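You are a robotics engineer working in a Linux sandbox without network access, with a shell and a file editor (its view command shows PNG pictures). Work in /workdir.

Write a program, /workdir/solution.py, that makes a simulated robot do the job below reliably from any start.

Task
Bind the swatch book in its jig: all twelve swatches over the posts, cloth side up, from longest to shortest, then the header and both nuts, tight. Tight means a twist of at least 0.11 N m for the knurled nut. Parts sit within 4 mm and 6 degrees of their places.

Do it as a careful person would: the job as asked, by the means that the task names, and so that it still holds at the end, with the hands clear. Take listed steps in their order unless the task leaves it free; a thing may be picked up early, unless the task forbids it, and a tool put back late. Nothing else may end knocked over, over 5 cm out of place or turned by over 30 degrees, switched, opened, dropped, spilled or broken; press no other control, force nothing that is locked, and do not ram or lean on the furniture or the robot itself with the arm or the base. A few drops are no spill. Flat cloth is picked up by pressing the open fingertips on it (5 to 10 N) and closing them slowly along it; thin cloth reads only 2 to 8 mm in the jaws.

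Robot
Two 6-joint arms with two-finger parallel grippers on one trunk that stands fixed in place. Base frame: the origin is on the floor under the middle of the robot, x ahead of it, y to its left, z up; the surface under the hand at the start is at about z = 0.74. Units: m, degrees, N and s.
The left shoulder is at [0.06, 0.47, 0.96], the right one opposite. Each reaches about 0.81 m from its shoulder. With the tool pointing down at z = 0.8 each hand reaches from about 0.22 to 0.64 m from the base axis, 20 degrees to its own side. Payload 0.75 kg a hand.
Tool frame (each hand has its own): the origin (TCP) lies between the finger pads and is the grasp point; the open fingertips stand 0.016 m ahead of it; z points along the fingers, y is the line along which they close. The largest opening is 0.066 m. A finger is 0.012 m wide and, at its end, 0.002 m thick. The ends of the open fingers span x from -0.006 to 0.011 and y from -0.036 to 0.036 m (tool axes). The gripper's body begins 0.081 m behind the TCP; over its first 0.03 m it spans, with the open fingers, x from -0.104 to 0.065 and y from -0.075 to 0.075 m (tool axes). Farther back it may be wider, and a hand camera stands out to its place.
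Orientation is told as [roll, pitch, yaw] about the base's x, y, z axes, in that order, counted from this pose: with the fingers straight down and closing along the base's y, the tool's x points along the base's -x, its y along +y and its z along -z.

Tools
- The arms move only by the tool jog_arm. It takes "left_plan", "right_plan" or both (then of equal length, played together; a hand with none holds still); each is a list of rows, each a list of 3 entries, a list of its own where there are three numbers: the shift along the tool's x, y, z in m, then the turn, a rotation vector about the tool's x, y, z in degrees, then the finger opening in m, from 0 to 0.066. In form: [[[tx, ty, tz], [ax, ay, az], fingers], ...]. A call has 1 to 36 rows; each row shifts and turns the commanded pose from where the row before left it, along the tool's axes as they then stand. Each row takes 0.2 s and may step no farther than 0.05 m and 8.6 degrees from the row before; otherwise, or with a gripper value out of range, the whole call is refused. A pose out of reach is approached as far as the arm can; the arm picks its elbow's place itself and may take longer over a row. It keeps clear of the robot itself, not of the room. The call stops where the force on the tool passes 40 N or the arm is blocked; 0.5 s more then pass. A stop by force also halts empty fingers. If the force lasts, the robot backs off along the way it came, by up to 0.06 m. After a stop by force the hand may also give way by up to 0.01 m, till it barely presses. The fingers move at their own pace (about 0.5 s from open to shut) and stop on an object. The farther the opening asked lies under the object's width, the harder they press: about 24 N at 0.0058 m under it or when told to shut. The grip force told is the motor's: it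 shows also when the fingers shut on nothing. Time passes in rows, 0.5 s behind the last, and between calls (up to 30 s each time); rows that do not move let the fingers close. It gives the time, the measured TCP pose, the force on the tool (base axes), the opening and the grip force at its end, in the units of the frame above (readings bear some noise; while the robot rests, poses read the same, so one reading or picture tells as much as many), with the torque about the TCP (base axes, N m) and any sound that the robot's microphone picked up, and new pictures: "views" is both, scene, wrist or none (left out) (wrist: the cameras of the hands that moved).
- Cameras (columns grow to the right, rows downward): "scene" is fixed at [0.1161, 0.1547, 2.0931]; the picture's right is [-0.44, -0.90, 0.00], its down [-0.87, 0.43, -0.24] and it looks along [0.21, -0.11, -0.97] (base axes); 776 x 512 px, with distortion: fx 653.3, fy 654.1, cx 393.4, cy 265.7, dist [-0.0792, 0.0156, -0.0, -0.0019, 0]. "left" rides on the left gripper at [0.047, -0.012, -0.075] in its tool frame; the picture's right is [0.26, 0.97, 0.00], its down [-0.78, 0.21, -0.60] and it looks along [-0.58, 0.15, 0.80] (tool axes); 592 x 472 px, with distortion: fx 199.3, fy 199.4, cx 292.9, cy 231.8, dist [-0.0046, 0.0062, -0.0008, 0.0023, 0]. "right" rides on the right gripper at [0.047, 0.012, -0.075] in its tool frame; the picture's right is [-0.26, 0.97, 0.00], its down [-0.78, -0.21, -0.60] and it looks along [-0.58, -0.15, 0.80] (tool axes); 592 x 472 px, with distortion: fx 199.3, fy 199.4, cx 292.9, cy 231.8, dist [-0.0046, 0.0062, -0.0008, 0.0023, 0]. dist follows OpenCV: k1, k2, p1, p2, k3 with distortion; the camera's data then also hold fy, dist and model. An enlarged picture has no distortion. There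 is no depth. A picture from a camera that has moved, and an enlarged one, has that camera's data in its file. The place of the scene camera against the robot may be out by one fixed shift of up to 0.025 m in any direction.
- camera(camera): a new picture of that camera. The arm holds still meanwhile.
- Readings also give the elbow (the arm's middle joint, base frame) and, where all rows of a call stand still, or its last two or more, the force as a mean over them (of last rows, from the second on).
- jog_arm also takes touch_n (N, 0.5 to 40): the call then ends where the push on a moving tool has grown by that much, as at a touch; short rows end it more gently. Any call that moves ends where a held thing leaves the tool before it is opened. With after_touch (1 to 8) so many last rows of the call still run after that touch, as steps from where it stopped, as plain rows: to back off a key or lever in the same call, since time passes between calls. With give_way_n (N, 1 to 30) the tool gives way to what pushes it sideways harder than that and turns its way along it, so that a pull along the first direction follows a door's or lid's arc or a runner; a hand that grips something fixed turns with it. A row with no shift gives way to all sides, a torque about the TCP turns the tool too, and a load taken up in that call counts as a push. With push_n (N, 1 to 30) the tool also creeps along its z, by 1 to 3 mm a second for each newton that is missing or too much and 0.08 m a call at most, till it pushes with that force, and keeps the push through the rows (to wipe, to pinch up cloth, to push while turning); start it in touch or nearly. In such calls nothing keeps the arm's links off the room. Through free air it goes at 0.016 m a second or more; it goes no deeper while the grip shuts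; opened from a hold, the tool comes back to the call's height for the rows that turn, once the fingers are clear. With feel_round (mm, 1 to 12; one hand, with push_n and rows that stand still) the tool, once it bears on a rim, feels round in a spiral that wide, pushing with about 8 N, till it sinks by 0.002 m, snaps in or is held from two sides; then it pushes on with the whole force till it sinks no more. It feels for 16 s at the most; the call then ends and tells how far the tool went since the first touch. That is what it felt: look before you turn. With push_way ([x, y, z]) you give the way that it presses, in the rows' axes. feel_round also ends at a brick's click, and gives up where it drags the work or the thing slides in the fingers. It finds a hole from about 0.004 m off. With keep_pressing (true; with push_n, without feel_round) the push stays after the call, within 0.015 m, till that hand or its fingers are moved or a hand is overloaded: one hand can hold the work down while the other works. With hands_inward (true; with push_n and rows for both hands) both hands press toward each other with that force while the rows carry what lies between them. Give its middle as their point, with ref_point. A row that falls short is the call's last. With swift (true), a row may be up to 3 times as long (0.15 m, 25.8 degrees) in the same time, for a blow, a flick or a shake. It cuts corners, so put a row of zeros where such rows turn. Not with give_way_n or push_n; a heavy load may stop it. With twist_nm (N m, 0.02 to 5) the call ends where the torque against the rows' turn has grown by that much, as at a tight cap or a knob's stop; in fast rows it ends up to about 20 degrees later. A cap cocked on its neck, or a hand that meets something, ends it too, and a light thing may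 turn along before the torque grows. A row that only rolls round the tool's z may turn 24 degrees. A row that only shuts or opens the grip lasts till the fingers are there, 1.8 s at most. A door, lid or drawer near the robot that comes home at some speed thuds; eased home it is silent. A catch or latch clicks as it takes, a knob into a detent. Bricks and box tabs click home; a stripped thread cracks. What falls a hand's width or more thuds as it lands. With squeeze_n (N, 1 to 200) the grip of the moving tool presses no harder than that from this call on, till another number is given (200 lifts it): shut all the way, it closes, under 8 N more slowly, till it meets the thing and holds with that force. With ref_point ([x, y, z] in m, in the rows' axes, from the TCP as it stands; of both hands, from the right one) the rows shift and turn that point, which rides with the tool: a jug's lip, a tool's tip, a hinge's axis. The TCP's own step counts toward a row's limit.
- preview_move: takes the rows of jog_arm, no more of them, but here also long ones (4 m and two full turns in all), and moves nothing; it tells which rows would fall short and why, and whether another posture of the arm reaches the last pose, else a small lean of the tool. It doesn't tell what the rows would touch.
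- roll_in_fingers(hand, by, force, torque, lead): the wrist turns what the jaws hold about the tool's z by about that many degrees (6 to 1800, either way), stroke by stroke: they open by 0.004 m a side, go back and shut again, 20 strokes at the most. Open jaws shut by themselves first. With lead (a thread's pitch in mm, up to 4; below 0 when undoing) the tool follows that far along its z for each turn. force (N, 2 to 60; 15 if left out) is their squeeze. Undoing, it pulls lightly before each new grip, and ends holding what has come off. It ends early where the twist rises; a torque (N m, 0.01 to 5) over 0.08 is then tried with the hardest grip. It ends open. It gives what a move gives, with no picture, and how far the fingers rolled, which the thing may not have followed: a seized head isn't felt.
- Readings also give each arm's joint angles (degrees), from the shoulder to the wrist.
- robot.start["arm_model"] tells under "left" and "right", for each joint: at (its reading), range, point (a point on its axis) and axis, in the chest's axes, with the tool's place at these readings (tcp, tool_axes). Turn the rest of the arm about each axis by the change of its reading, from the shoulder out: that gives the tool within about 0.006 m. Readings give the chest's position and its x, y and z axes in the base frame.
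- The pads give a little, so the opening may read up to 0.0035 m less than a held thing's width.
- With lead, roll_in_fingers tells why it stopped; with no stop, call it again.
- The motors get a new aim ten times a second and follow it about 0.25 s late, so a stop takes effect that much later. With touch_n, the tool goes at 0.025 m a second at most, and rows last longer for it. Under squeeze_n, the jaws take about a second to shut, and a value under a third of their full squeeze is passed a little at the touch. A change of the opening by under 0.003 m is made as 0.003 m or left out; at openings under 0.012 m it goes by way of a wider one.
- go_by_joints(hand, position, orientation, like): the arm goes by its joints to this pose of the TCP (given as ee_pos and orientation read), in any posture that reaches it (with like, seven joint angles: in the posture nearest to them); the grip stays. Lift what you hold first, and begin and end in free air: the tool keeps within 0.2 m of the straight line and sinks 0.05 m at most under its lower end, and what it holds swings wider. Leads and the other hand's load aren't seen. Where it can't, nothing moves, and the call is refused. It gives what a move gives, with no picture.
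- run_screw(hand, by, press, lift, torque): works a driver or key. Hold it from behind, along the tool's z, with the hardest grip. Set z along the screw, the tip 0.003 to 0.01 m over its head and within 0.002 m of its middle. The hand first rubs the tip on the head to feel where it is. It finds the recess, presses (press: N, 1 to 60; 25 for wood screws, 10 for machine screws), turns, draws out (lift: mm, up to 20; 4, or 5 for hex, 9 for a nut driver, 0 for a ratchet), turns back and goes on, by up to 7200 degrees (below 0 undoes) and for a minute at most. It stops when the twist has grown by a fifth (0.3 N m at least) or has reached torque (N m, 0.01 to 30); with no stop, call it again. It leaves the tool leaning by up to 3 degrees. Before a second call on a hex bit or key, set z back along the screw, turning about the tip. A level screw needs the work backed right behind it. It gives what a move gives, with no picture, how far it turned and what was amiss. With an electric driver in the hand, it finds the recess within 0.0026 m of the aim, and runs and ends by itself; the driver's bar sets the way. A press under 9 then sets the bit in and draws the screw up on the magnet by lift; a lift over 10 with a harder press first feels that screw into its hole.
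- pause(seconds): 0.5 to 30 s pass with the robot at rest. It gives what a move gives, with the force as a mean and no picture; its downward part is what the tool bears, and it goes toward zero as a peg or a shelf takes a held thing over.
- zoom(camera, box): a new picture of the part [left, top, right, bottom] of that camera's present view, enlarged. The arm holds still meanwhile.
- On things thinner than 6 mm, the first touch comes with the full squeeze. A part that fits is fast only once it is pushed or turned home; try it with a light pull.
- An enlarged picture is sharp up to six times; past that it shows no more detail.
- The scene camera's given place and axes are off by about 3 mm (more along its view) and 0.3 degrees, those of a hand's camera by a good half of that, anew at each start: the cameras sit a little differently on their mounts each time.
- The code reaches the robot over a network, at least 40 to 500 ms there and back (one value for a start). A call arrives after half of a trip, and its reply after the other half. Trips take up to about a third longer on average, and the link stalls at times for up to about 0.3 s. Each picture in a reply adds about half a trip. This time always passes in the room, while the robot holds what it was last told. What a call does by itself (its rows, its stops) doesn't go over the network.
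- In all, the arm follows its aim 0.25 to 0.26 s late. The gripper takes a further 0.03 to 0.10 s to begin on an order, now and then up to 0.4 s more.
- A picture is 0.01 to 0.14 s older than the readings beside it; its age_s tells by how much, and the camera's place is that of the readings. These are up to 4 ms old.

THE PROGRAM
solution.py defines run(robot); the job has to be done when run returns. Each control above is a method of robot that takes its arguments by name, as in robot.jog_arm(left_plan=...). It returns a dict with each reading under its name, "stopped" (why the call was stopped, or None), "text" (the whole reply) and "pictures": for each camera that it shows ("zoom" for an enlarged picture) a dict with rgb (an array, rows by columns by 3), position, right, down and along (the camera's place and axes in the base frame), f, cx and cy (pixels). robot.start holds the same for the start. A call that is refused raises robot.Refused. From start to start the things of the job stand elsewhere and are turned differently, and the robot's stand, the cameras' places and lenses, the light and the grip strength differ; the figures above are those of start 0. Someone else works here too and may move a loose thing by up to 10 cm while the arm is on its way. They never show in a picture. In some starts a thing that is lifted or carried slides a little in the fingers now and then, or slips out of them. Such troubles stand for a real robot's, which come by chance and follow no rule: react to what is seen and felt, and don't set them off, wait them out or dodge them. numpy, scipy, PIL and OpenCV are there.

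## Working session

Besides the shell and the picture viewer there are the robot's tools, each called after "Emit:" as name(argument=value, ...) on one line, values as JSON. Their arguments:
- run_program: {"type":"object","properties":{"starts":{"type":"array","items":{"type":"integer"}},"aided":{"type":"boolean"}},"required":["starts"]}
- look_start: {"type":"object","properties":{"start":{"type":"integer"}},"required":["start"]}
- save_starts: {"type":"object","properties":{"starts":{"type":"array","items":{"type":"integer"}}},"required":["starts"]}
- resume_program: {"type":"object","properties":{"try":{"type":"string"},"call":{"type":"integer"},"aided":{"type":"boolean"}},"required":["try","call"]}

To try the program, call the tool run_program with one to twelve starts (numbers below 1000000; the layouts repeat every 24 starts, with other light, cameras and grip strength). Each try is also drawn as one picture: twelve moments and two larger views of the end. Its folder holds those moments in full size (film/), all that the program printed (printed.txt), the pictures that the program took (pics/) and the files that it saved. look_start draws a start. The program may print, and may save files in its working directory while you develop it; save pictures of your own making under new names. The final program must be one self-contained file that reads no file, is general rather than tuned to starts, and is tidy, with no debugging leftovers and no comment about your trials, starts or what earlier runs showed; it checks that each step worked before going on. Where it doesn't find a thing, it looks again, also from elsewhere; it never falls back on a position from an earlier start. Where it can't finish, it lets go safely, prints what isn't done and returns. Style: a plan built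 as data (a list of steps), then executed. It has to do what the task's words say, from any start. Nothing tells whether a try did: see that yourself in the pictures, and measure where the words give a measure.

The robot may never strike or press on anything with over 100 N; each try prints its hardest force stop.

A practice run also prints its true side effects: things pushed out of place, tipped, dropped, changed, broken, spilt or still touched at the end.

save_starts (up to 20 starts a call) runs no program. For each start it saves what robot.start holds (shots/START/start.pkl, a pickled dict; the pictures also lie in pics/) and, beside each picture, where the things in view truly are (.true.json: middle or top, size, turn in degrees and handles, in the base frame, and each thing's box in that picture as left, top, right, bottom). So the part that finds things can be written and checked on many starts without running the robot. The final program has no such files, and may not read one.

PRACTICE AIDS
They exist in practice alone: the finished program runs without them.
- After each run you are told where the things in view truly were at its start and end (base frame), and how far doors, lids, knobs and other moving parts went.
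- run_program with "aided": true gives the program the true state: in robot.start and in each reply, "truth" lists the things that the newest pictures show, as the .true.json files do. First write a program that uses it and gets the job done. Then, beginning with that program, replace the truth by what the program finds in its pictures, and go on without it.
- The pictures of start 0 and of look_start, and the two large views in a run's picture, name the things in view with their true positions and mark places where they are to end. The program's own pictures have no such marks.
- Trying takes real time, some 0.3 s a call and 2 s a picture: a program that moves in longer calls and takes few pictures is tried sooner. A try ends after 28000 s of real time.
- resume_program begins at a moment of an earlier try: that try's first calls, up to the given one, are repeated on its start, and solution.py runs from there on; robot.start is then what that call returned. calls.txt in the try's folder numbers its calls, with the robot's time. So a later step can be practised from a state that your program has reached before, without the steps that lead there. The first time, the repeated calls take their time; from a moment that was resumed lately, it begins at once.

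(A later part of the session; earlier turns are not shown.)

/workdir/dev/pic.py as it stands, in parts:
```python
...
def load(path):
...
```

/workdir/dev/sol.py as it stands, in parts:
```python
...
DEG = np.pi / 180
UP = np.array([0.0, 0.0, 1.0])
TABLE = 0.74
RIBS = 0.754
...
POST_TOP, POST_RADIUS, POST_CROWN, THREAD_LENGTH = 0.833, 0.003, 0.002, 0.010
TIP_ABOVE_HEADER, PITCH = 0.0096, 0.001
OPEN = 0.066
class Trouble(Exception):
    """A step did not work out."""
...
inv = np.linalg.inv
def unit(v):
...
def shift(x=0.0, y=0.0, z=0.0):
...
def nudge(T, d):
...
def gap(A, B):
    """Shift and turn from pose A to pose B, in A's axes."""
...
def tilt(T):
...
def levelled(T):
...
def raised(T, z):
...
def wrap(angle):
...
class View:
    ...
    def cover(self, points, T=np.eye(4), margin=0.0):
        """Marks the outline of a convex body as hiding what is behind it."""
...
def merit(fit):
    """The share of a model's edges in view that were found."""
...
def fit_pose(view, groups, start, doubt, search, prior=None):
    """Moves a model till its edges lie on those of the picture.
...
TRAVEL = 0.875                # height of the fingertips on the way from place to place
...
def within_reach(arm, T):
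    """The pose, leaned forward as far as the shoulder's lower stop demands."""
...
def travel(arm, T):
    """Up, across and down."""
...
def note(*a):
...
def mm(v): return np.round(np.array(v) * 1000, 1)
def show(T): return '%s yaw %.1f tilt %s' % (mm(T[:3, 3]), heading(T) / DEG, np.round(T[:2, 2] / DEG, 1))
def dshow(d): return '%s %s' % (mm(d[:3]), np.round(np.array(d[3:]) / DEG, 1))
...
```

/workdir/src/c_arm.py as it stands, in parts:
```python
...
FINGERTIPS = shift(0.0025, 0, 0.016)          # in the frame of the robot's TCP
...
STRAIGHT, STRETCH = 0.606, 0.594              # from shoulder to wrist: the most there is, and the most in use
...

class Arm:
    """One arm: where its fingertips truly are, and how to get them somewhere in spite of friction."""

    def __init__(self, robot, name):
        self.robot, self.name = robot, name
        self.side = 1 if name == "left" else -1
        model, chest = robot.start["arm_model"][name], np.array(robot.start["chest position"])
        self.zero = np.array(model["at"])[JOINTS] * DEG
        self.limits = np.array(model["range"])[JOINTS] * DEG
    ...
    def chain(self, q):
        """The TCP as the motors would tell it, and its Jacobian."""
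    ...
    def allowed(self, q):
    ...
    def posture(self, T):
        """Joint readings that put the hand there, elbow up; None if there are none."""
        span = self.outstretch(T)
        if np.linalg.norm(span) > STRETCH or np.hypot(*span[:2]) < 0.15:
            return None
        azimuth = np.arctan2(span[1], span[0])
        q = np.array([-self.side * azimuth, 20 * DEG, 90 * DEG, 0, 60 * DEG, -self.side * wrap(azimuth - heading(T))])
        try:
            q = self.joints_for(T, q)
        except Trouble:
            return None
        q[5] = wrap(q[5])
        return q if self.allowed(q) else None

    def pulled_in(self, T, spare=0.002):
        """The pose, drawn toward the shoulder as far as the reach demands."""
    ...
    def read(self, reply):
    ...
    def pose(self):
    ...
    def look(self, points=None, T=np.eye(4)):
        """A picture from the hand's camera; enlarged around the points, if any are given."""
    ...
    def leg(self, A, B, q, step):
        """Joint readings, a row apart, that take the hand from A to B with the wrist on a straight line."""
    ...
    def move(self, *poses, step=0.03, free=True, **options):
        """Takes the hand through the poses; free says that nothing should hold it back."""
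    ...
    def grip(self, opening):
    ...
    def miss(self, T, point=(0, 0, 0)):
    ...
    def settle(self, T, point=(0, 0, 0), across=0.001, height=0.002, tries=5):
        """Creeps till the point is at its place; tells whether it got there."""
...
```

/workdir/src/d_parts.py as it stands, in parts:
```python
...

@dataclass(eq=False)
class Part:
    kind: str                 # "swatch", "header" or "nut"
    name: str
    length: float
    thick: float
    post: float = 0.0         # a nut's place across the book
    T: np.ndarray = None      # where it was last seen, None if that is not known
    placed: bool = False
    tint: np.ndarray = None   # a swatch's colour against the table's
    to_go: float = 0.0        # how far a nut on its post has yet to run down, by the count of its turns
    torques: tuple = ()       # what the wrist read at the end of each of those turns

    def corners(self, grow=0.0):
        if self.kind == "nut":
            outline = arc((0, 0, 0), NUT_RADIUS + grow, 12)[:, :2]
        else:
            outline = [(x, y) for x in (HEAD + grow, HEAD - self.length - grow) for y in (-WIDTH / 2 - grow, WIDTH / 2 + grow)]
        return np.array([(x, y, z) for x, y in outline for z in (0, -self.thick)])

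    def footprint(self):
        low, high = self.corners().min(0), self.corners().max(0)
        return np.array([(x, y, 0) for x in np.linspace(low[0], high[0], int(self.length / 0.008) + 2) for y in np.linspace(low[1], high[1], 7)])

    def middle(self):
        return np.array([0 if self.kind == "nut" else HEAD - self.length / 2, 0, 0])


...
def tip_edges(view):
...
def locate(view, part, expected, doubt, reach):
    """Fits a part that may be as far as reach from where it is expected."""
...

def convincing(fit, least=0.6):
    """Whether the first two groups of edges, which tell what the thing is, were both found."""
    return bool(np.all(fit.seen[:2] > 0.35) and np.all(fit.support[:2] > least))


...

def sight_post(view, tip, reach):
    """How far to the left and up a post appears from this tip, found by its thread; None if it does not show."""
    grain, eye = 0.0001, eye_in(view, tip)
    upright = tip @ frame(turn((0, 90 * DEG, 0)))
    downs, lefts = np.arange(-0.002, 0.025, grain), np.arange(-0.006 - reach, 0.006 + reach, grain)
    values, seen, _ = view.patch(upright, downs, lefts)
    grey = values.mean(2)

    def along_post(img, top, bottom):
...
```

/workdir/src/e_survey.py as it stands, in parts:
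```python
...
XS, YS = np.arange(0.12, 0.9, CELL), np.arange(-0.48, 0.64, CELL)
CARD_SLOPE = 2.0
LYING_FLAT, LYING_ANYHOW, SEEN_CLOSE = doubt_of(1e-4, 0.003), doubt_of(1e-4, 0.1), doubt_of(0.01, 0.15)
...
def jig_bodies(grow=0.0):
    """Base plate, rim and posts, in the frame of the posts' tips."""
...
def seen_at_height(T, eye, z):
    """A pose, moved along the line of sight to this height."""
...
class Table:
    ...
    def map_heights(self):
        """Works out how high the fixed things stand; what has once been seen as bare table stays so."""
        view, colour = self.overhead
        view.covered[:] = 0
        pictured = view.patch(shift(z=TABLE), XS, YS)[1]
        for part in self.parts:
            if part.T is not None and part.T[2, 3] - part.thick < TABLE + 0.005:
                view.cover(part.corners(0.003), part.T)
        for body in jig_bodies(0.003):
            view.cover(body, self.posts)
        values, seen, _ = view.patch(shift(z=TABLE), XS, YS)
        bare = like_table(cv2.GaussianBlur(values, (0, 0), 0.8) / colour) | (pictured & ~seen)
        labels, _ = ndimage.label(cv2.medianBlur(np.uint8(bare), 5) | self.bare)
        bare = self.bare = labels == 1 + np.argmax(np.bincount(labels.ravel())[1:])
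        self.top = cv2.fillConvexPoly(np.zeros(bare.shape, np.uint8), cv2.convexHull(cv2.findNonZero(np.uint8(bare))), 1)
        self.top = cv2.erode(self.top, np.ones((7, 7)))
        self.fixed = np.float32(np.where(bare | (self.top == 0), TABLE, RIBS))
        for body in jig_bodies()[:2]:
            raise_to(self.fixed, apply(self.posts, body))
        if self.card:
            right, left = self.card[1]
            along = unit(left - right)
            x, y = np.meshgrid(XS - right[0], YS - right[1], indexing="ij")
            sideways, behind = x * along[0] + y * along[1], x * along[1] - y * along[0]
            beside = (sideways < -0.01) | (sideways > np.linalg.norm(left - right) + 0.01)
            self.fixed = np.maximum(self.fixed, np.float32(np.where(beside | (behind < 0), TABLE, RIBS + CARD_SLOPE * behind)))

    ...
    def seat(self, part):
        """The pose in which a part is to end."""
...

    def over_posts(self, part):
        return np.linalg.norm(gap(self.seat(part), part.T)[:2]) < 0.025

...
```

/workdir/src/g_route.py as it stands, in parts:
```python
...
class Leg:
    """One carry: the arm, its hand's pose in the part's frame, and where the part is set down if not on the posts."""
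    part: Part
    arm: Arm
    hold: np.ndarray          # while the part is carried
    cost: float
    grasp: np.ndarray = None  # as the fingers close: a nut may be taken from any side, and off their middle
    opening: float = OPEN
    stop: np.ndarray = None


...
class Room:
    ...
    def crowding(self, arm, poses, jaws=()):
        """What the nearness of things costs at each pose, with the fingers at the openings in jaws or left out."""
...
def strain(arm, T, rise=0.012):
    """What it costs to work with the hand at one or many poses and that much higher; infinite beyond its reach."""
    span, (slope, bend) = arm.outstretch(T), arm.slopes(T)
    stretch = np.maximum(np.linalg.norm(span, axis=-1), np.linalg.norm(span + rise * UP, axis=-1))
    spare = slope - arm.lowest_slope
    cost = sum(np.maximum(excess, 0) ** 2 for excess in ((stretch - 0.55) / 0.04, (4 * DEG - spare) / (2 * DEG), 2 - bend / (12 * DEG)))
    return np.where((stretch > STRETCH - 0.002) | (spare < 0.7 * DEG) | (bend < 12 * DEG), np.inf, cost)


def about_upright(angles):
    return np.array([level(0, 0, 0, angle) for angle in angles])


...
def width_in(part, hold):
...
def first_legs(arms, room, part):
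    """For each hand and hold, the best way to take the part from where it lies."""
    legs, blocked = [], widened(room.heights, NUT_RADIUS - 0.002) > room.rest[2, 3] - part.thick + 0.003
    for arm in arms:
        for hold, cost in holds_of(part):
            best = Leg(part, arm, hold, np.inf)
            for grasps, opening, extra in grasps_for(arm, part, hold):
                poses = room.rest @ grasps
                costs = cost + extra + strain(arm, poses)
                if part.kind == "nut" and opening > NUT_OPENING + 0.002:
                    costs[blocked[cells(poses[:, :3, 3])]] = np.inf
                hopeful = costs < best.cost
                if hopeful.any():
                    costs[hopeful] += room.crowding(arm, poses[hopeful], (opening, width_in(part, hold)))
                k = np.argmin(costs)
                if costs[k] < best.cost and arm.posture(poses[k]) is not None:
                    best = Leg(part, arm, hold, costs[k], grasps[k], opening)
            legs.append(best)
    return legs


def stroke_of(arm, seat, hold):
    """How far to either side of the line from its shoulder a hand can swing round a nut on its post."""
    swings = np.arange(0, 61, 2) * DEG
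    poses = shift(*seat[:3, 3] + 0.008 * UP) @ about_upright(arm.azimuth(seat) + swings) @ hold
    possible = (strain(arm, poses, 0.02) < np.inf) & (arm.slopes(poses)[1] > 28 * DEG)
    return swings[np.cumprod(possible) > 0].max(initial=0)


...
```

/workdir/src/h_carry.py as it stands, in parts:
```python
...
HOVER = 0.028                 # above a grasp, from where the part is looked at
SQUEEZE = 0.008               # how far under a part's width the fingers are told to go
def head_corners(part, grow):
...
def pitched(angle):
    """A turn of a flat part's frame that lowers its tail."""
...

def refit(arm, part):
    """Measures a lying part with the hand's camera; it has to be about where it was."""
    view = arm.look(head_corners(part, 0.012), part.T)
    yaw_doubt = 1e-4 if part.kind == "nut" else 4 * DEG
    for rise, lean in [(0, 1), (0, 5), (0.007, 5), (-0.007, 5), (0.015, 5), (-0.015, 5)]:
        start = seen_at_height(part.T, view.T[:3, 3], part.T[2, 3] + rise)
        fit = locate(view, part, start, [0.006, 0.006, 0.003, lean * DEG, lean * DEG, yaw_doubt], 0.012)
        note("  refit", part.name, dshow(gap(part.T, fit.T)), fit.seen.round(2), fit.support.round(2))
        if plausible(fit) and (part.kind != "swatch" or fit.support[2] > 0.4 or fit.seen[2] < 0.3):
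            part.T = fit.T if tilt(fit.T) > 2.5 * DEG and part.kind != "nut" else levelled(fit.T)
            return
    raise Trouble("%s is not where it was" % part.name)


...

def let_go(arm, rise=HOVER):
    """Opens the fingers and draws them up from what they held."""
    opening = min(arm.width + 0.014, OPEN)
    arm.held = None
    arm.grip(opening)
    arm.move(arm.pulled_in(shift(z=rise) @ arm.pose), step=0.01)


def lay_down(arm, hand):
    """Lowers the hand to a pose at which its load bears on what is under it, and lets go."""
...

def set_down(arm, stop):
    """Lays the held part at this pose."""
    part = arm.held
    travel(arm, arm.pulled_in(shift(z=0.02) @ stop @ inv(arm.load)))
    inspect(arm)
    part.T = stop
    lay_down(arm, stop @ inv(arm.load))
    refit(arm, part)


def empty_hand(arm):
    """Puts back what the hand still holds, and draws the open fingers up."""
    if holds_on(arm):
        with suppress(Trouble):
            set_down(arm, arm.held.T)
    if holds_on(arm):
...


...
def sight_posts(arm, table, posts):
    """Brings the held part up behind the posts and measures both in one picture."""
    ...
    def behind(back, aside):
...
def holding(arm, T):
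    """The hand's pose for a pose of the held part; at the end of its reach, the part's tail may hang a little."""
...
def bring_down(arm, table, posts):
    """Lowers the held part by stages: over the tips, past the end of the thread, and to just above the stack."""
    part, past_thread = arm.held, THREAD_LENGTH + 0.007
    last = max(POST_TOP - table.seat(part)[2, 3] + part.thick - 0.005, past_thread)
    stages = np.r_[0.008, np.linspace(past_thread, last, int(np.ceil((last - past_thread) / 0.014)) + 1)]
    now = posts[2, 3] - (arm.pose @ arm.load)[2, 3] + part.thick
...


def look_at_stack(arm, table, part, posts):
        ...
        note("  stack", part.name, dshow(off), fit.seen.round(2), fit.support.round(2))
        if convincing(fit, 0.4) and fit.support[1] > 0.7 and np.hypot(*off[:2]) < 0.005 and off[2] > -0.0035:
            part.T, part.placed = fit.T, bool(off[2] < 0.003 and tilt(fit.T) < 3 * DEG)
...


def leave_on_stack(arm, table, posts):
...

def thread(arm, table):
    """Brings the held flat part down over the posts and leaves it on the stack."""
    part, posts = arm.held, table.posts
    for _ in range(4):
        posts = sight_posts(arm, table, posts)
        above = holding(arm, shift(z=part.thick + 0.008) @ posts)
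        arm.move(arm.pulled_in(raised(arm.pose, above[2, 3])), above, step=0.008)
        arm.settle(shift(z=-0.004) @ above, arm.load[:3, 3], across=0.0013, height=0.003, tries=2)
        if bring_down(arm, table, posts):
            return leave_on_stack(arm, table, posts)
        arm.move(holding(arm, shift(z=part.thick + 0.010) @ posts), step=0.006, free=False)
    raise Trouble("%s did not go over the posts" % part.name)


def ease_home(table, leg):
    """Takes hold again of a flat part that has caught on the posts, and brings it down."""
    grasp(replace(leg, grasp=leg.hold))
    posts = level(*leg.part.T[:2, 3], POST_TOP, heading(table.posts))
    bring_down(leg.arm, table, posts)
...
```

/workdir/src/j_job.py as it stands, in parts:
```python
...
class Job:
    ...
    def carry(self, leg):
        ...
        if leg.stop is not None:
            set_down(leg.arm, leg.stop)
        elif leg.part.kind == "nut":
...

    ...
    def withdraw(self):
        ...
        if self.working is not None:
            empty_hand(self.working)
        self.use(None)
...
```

View /tmp/m.png

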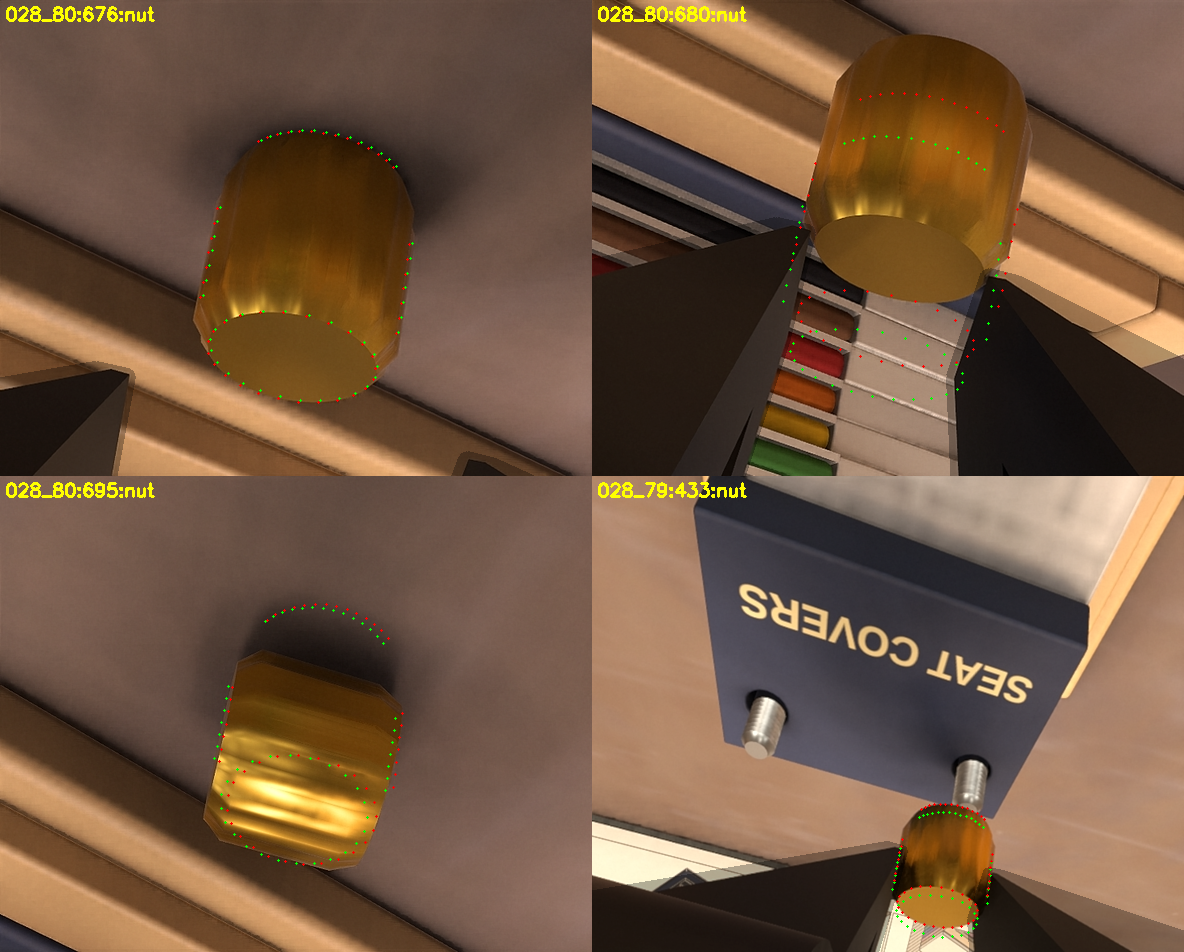

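```bash
cd /workdir && python3 - <<'EOF'
import sys; sys.path.insert(0,'/workdir/dev')
from fits import *
import re
R=pickle.load(open('/tmp/refits_swatch.pkl','rb'))+pickle.load(open('/tmp/refits_header.pkl','rb'))
D={}
for r in R:
    m=r[5]@r[4]/max(r[4].sum(),.8)
    if r[7]==0.005 and m>.55: D.setdefault(r[8],[]).append((r[3][2]*1000,m))
for k in ['swatch %d'%i for i in range(1,13)]+['the header']: a=np.array(D[k]); print(k,np.sort(a[:,0]).round(1),'min merit %.2f'%a[:,1].min())
EOF
grep -h "  tip" runs/02[78]_*/notes.txt | cut -c1-100 | head -40; grep -h "TURN" runs/02[78]_*/notes.txt | awk '{print $7,$8}' | sort | uniq -c
```

```text
swatch 1 [-0.8 -0.7 -0.6 -0.5 -0.5 -0.5 -0.4 -0.3 -0.3 -0.2  0.8  0.8] min merit 0.84
swatch 2 [-0.8 -0.6 -0.5 -0.4 -0.4 -0.4 -0.2 -0.1 -0.1  0.1  0.4  0.8] min merit 0.82
swatch 3 [-1.  -0.9 -0.8 -0.8 -0.6 -0.5 -0.5 -0.4 -0.4 -0.4 -0.4  0.1] min merit 0.85
swatch 4 [-1.1 -0.9 -0.9 -0.9 -0.6 -0.6 -0.5 -0.4 -0.3 -0.3 -0.1  0.2] min merit 0.86
swatch 5 [-0.9 -0.6 -0.6 -0.4 -0.4 -0.4 -0.3 -0.3 -0.3 -0.2 -0.1  0.4] min merit 0.84
swatch 6 [-1.3 -1.2 -0.9 -0.9 -0.8 -0.8 -0.8 -0.7 -0.7 -0.7 -0.7 -0.4] min merit 0.87
swatch 7 [-1.6 -1.5 -1.3 -1.3 -1.1 -1.1 -1.  -1.  -0.9 -0.9 -0.5 -0.4] min merit 0.88
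swatch 8 [-1.4 -1.3 -1.3 -1.2 -1.1 -1.  -1.  -1.  -0.9 -0.9 -0.7 -0.2] min merit 0.88
swatch 9 [-1.6 -1.3 -1.2 -1.2 -1.2 -1.2 -1.1 -1.  -1.  -1.  -0.9 -0.3] min merit 0.87
swatch 10 [-1.7 -1.6 -1.5 -1.3 -1.2 -1.2 -1.2 -1.1 -1.1 -1.1 -0.8 -0.3] min merit 0.86
swatch 11 [-1.7 -1.7 -1.5 -1.5 -1.4 -1.2 -1.2 -1.1 -1.1 -1.1 -1.  -1. ] min merit 0.84
swatch 12 [-1.7 -1.5 -1.5 -1.5 -1.4 -1.3 -1.2 -1.2 -1.2 -1.2 -0.9 -0.9] min merit 0.88
the header [-2.5 -2.2 -2.  -1.7 -1.3 -1.2 -1.1 -0.9 -0.9 -0.9] min merit 0.66
422 t554   tip [0.6 0.2 0.1] [1. 1. 1.] [1.   1.   0.88]
603 t884   tip [ 0.8 -1.8 -0.1] [0.   1.   0.88] [0.  0.7 1. ]
525 t729   tip [ 0.  -0.2  0. ] [0.8 1.  1. ] [1. 1. 1.]
708 t1043   tip [ 0.  -1.2 -0. ] [1. 1. 1.] [1. 1. 1.]
427 t646   tip [ 0.7 -0.4  0. ] [1. 1. 1.] [1.   1.   0.75]
614 t990   tip [-0.6 -0.3  0. ] [0. 1. 0.] [0. 1. 0.]
452 t740   tip [ 0.4 -0.8  0. ] [1. 1. 1.] [1.   1.   0.75]
662 t1153   tip [-0.7 -0.7 -0. ] [1. 1. 1.] [0.7  0.2  0.88]
676 t1183   tip [-0.4  0.1 -0. ] [1. 1. 1.] [0.7  0.55 0.5 ]
690 t1213   tip [0.9 0.3 0.1] [1. 1. 1.] [0.6  0.65 0.62]
704 t1243   tip [1.4 0.2 0.1] [0.5 1.  1. ] [0.6  0.65 0.62]
476 t653   tip [-0.2 -0.6  0. ] [1. 1. 1.] [0.9 1.  1. ]
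634 t968   tip [-0.   0.5  0. ] [1. 1. 1.] [1.   0.95 0.88]
433 t695   tip [0.5 0.3 0.1] [0.   1.   0.75] [0.   1.   0.83]
583 t1016   tip [ 0.8 -1.8 -0.1] [0. 1. 1.] [0.   0.9  0.75]
509 t717   tip [ 0.4 -0.   0. ] [1. 1. 1.] [1. 1. 1.]
529 t721   tip [ 0.2 -0.8  0. ] [1. 1. 1.] [1.   1.   0.88]
682 t982   tip [-0.2 -1.3 -0. ] [1. 1. 1.] [1. 1. 1.]
696 t1006   tip [-0.2 -1.2 -0. ] [1. 1. 1.] [1.   1.   0.88]
     12 0.06 STIFF
    296 0.06 free
      4 0.08 STIFF
      3 0.08 free
      2 0.11 STIFF
     19 0.11 free
      4 0.12100000000000001 STIFF
     18 0.12100000000000001 free
      4 0.14 STIFF
      3 0.14 free
      3 0.2 STIFF
     14 0.2 free
      1 0.22 STIFF
     32 0.22 free
```

```bash
cd /workdir && python3 - <<'EOF'
def sub(p,old,new,cnt=1):
    s=open(p).read(); assert old in s,(p,old); open(p,'w').write(s.replace(old,new) if cnt==0 else s.replace(old,new,cnt))
def cut(p,a,b,new):
    s=open(p).read(); i=s.index(a); j=s.index(b,i) if b else len(s); open(p,'w').write(s[:i]+new+s[j:])
# ---- trunk
sub('src/c_arm.py','''class Arm:''','''def ahead_of_trunk(T):
    """How much nearer to the robot's trunk a hand at the height of the table could come."""
    forward, reversed_by = T[..., 0, 2], np.maximum(T[..., 0, 0], 0)
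    return T[..., 0, 3] - 0.241 - 0.018 * T[..., 0, 1] ** 2 - forward * (0.095 + 0.2 * (forward > 0) * reversed_by)


class Arm:''')
sub('src/c_arm.py','''        q[5] = wrap(q[5])
        return q if self.allowed(q) else None''','''        q[5] = wrap(q[5])
        told = self.chain(q)[0] @ FINGERTIPS
        return q if self.allowed(q) and (told[2, 3] > TABLE + 0.1 or ahead_of_trunk(told) > 0.004) else None''')
cut('src/g_route.py','    spare = slope - arm.lowest_slope','def about_upright','''    spare, ahead = slope - arm.lowest_slope, ahead_of_trunk(T) - arm.errors[6]
    excesses = (stretch - 0.55) / 0.04, (4 * DEG - spare) / (2 * DEG), 2 - bend / (12 * DEG), 2 - ahead / 0.01
    cost = sum(np.maximum(excess, 0) ** 2 for excess in excesses)
    return np.where((stretch > STRETCH - 0.002) | (spare < 0.7 * DEG) | (bend < 12 * DEG) | (ahead < -0.01), np.inf, cost)


''')
sub('src/e_survey.py','''        for body in jig_bodies()[:2]:
            raise_to''','''        self.fixed[XS < TRUNK_FRONT] = TABLE + 0.04
        for body in jig_bodies()[:2]:
            raise_to''')
sub('src/e_survey.py','CARD_SLOPE = 2.0','CARD_SLOPE, TRUNK_FRONT = 2.0, 0.165')
# ---- fits
cut('src/d_parts.py','def convincing(','def sight_post(','''def best_pose(view, part, guesses, reach):
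    """Tries pairs of a pose and its doubt till one fits clearly; gives the best fit's pose, None if none will do."""
    fits = []
    for T, doubt in guesses:
        fits.append(locate(view, part, T, doubt, reach))
        note("    fit", part.name, "%.2f" % merit(fits[-1]), dshow(gap(T, fits[-1].T)), fits[-1].seen.round(2), fits[-1].support.round(2))
        if merit(fits[-1]) > CLEARLY:
            break
    best = max(fits, key=merit)
    return best.T if merit(best) > LEAST_MERIT[part.kind] else None


def convincing(fit, least=0.6):
    """Whether the first two groups of edges, which tell what the thing is, were both found."""
    return bool(np.all(fit.seen[:2] > 0.35) and np.all(fit.support[:2] > least))


def fit_tip(view, header, y):
    """The place of the tip of the post that stands out of this hole of the header; None if it does not show."""
    middle = levelled(header) @ shift(0, y, TIP_ABOVE_HEADER)
    away = unit((middle[:3, 3] - view.T[:3, 3]) * (1, 1, 0))
    fits = [fit_pose(view, tip_edges(view), shift(*(along * away + aside * np.cross(UP, away))) @ middle,
                     [0.001, 0.001, 0.0002, 1e-4, 1e-4, 1e-4], 0.0005, middle)
            for along in (-0.001, 0, 0.001) for aside in (-0.0005, 0.0005)]
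    best = max(fits, key=merit)
    note("  tip", mm(gap(middle, best.T)[:3]), best.seen.round(2), best.support.round(2))
    return best.T[:3, 3] if merit(best) > 0.72 and np.linalg.norm(gap(middle, best.T)[:2]) < 0.0025 else None


''')
sub('src/d_parts.py','''@dataclass(eq=False)''','''CLEARLY, LEAST_MERIT = 0.85, {"swatch": 0.7, "header": 0.55, "nut": 0.7}


@dataclass(eq=False)''')
sub('src/d_parts.py','''    torques: tuple = ()       # what the wrist read at the end of each of those turns
''','''    missed: int = 0           # how many looks in a row have not shown it there
''')
# ---- carry
cut('src/h_carry.py','def refit(','def let_go(','''def refit(arm, table, part):
    """Measures a lying part with the hand's camera; tells whether it is about where it was."""
    view = arm.look(head_corners(part, 0.012), part.T)
    if part.kind == "nut":
        table.cover_book(view)
    yaw_doubt = 1e-4 if part.kind == "nut" else 4 * DEG
    found = best_pose(view, part, [(seen_at_height(part.T, view.T[:3, 3], part.T[2, 3] + rise), [0.006, 0.006, 0.003, lean, lean, yaw_doubt])
                                   for rise, lean in [(0, DEG)] + [(rise, 5 * DEG) for rise in (0, 0.007, -0.007, 0.015, -0.015)]], 0.012)
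    note("  refit", part.name, found is not None and dshow(gap(part.T, found)))
    if found is not None:
        part.T = found if tilt(found) > 2.5 * DEG and part.kind != "nut" else levelled(found)
    return found is not None


def sight_part(arm, table, part, hover):
    """Measures a lying part from this pose of the hand or, where it is hidden, from higher up and to either side."""
    for aside in (0, 0.025, -0.025):
        travel(arm, arm.pulled_in(raised(shift(*aside * hover[:3, 1]) @ hover, TRAVEL) if aside else hover))
        if refit(arm, table, part):
            return aside == 0
    raise Trouble("%s is not where it was" % part.name)


def holds_on(arm):
    return arm.held is not None and abs(arm.width - width_in(arm.held, arm.load)) < 0.004


def inspect(arm, view=None):
    """Measures anew how the held part sits in the fingers, where it may have slid down or swung."""
    part = arm.held
    if not holds_on(arm):
        raise Trouble("%s is not in the fingers" % part.name)
    view = view or arm.look(head_corners(part, 0.012), arm.pose @ arm.load)
    closing = abs(arm.load[1, :3])
    doubt = np.r_[0.004 - 0.002 * closing, (3 + 3 * closing[:2]) * DEG, 1e-4 if part.kind == "nut" else 2 * DEG]
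    changes = [(0, 0), (0.006, 0)] + [(slide, pitch * DEG) for pitch in (8, -8, 16, -16, 26, -26) for slide in (0, 0.006)]
    found = best_pose(view, part, [(shift(z=-slide) @ view.hand @ pitched(pitch) @ arm.load, doubt) for slide, pitch in changes], 0.01)
    if found is None:
        raise Trouble("%s is not to be seen in the fingers" % part.name)
    note("  inspect", dshow(gap(view.hand @ arm.load, found)), "at", show(found), "depth", mm(-inv(inv(view.hand) @ found)[2, 3]))
    arm.load = inv(view.hand) @ found
    return found


def on_ribs(part):
    return part.kind == "swatch" and abs(part.T[2, 3] - part.thick - RIBS) < 0.003 and tilt(part.T) < 2.5 * DEG


def grasp(table, leg):
    """Comes down beside a part, looking at it on the way, and shuts the fingers on it."""
    arm, part = leg.arm, leg.part
    nut, sink = part.kind == "nut", leg.sink
    if not nut and part.T[2, 3] - part.thick < RIBS + 0.003:
        sink = 0.005 if on_ribs(part) and abs(leg.hold[0, 3] - part.middle()[0]) < 0.008 else 0.0025

    def goal(rise):
        return shift(z=rise) @ part.T @ leg.grasp
    arm.opening = leg.opening
    if not sight_part(arm, table, part, goal(HOVER + 0.015 * nut)):
        travel(arm, arm.pulled_in(goal(HOVER)))
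    arm.move(within_reach(arm, goal(0.014 if nut else 0.009)), step=0.008)
    if not refit(arm, table, part) and not sight_part(arm, table, part, goal(0.02)):
        travel(arm, arm.pulled_in(goal(0.014)))
    arm.move(within_reach(arm, goal(-sink)), step=0.008, free=False)
    note("  down", mm(sink), mm(arm.miss(goal(-sink))))
    arm.grip(width_in(part, leg.hold) - SQUEEZE)
    note("  grip", mm(arm.width), arm.reply[arm.name + "_finger_force"], mm(arm.miss(goal(-sink))))
    arm.held, arm.taken_at = part, arm.pose
    arm.load = inv(nudge(leg.hold, gap(goal(0), arm.pose) * (1, 0, 1, 0, 1, 0)))


def take(table, leg):
    """Lifts a part; one that slides toward the fingertips as it comes up is put back and taken anew."""
    arm, part = leg.arm, leg.part
    for last_try in (False, False, True):
        grasp(table, leg)
        arm.move(arm.pulled_in(shift(z=0.03) @ arm.pose), step=0.01)
        inspect(arm)
        if last_try or inv(arm.load)[2, 3] < leg.hold[2, 3] + 0.0025:
            break
        set_down(arm, table, part.T)
    if on_ribs(part):
        table.slots.append(levelled(part.T) @ shift(*part.middle()))


''')
cut('src/h_carry.py','def set_down(','def empty_hand','''def set_down(arm, table, stop):
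    """Lays the held part at this pose."""
    part = arm.held
    travel(arm, arm.pulled_in(shift(z=0.02) @ stop @ inv(arm.load)))
    inspect(arm)
    part.T = stop
    lay_down(arm, stop @ inv(arm.load))
    sight_part(arm, table, part, arm.pose)


''')
sub('src/h_carry.py','def empty_hand(arm):','def empty_hand(arm, table):')
sub('src/h_carry.py','set_down(arm, arm.held.T)','set_down(arm, table, arm.held.T)')
sub('src/h_carry.py','''    last = max(POST_TOP - table.seat(part)[2, 3] + part.thick - 0.005, past_thread)
''','''    above_stack = max(-inv(arm.load)[2, 3] - part.thick + 0.003, 0.005)
    last = max(POST_TOP - table.seat(part)[2, 3] + part.thick - above_stack, past_thread)
''')
sub('src/h_carry.py','''convincing(fit, 0.4) and fit.support[1] > 0.7 and np.hypot(*off[:2]) < 0.005 and off[2] > -0.0035:''','''merit(fit) > LEAST_MERIT[part.kind] and np.hypot(*off[:2]) < 0.005 and off[2] > -0.7 * part.thick:''')
cut('src/h_carry.py','def thread(','def ease_home','''def thread(arm, table):
    """Brings the held flat part down over the posts and leaves it on the stack."""
    part, posts = arm.held, table.posts

    def above(clearance):
        return holding(arm, shift(z=part.thick + clearance) @ posts)
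    for _ in range(4):
        posts = sight_posts(arm, table, posts)
        arm.move(arm.pulled_in(raised(arm.pose, above(0.014)[2, 3])), arm.pulled_in(above(0.014)), above(0.008), step=0.008)
        inspect(arm)
        arm.settle(above(0.004), arm.load[:3, 3], across=0.0013, height=0.003, tries=2)
        if np.hypot(*arm.miss(above(0.004), arm.load[:3, 3])[:2]) < 0.003 and bring_down(arm, table, posts):
            return leave_on_stack(arm, table, posts)
        arm.move(arm.pulled_in(above(0.014)), step=0.006, free=False)
    raise Trouble("%s did not go over the posts" % part.name)


''')
sub('src/h_carry.py','grasp(replace(leg, grasp=leg.hold))','grasp(table, replace(leg, grasp=leg.hold))')
sub('src/j_job.py','set_down(leg.arm, leg.stop)','set_down(leg.arm, self.table, leg.stop)')
sub('src/j_job.py','empty_hand(self.working)','empty_hand(self.working, self.table)')
sub('src/g_route.py','''    opening: float = OPEN
''','''    opening: float = OPEN
    sink: float = 0.0         # how much deeper than that the fingers take a nut, in case it slides
''')
cut('src/g_route.py','            legs.append(best)\n    return legs\n\n\ndef stroke_of','def stroke_of','''            legs.append(sunk(best, room) if part.kind == "nut" and best.cost < np.inf else best)
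    return legs


def sunk(leg, room):
    """The leg with the deepest grasp that does not cost much more."""
    sinks = np.array([0.0035, 0.002, 0])
    poses = np.array([shift(z=-sink) for sink in sinks]) @ room.rest @ leg.grasp
    costs = strain(leg.arm, poses) + room.crowding(leg.arm, poses, (leg.opening, leg.part.length))
    k = np.argmax(costs < costs[-1] + 1.5)
    return replace(leg, sink=sinks[k]) if leg.arm.posture(poses[k]) is not None else leg


''')
sub('src/e_survey.py','''    def over_posts(self''','''    def cover_book(self, view):
        """Marks the posts and what is on them as hiding the things behind."""
        for body in jig_bodies(0.001)[2:]:
            view.cover(body, self.posts)
        for part in self.parts:
            if part.placed:
                view.cover(part.corners(0.001), part.T)

    def over_posts(self''')
EOF
sed -n '/^def lay_down/,/^def set_down/p' src/h_carry.py
```

```text
def lay_down(arm, hand):
    """Lowers the hand to a pose at which its load bears on what is under it, and lets go."""
    above = within_reach(arm, arm.pulled_in(shift(z=0.006) @ hand))
    arm.move(above, step=0.008, free=False)
    arm.settle(above, across=0.003, height=0.003, tries=2)
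    arm.move(within_reach(arm, arm.pulled_in(shift(z=-0.001) @ hand)), step=0.008, free=False)
    let_go(arm)


def set_down(arm, table, stop):
```

```bash
cd /workdir; ls; wc -l src/*.py
```

```text
__pycache__
dev
pics
runs
shots
solution.py
src
start0
   118 src/a_geometry.py
   199 src/b_view.py
   318 src/c_arm.py
   301 src/d_parts.py
   267 src/e_survey.py
   102 src/f_calibrate.py
   290 src/g_route.py
   248 src/h_carry.py
   148 src/i_nuts.py
   163 src/j_job.py
  2154 total
```

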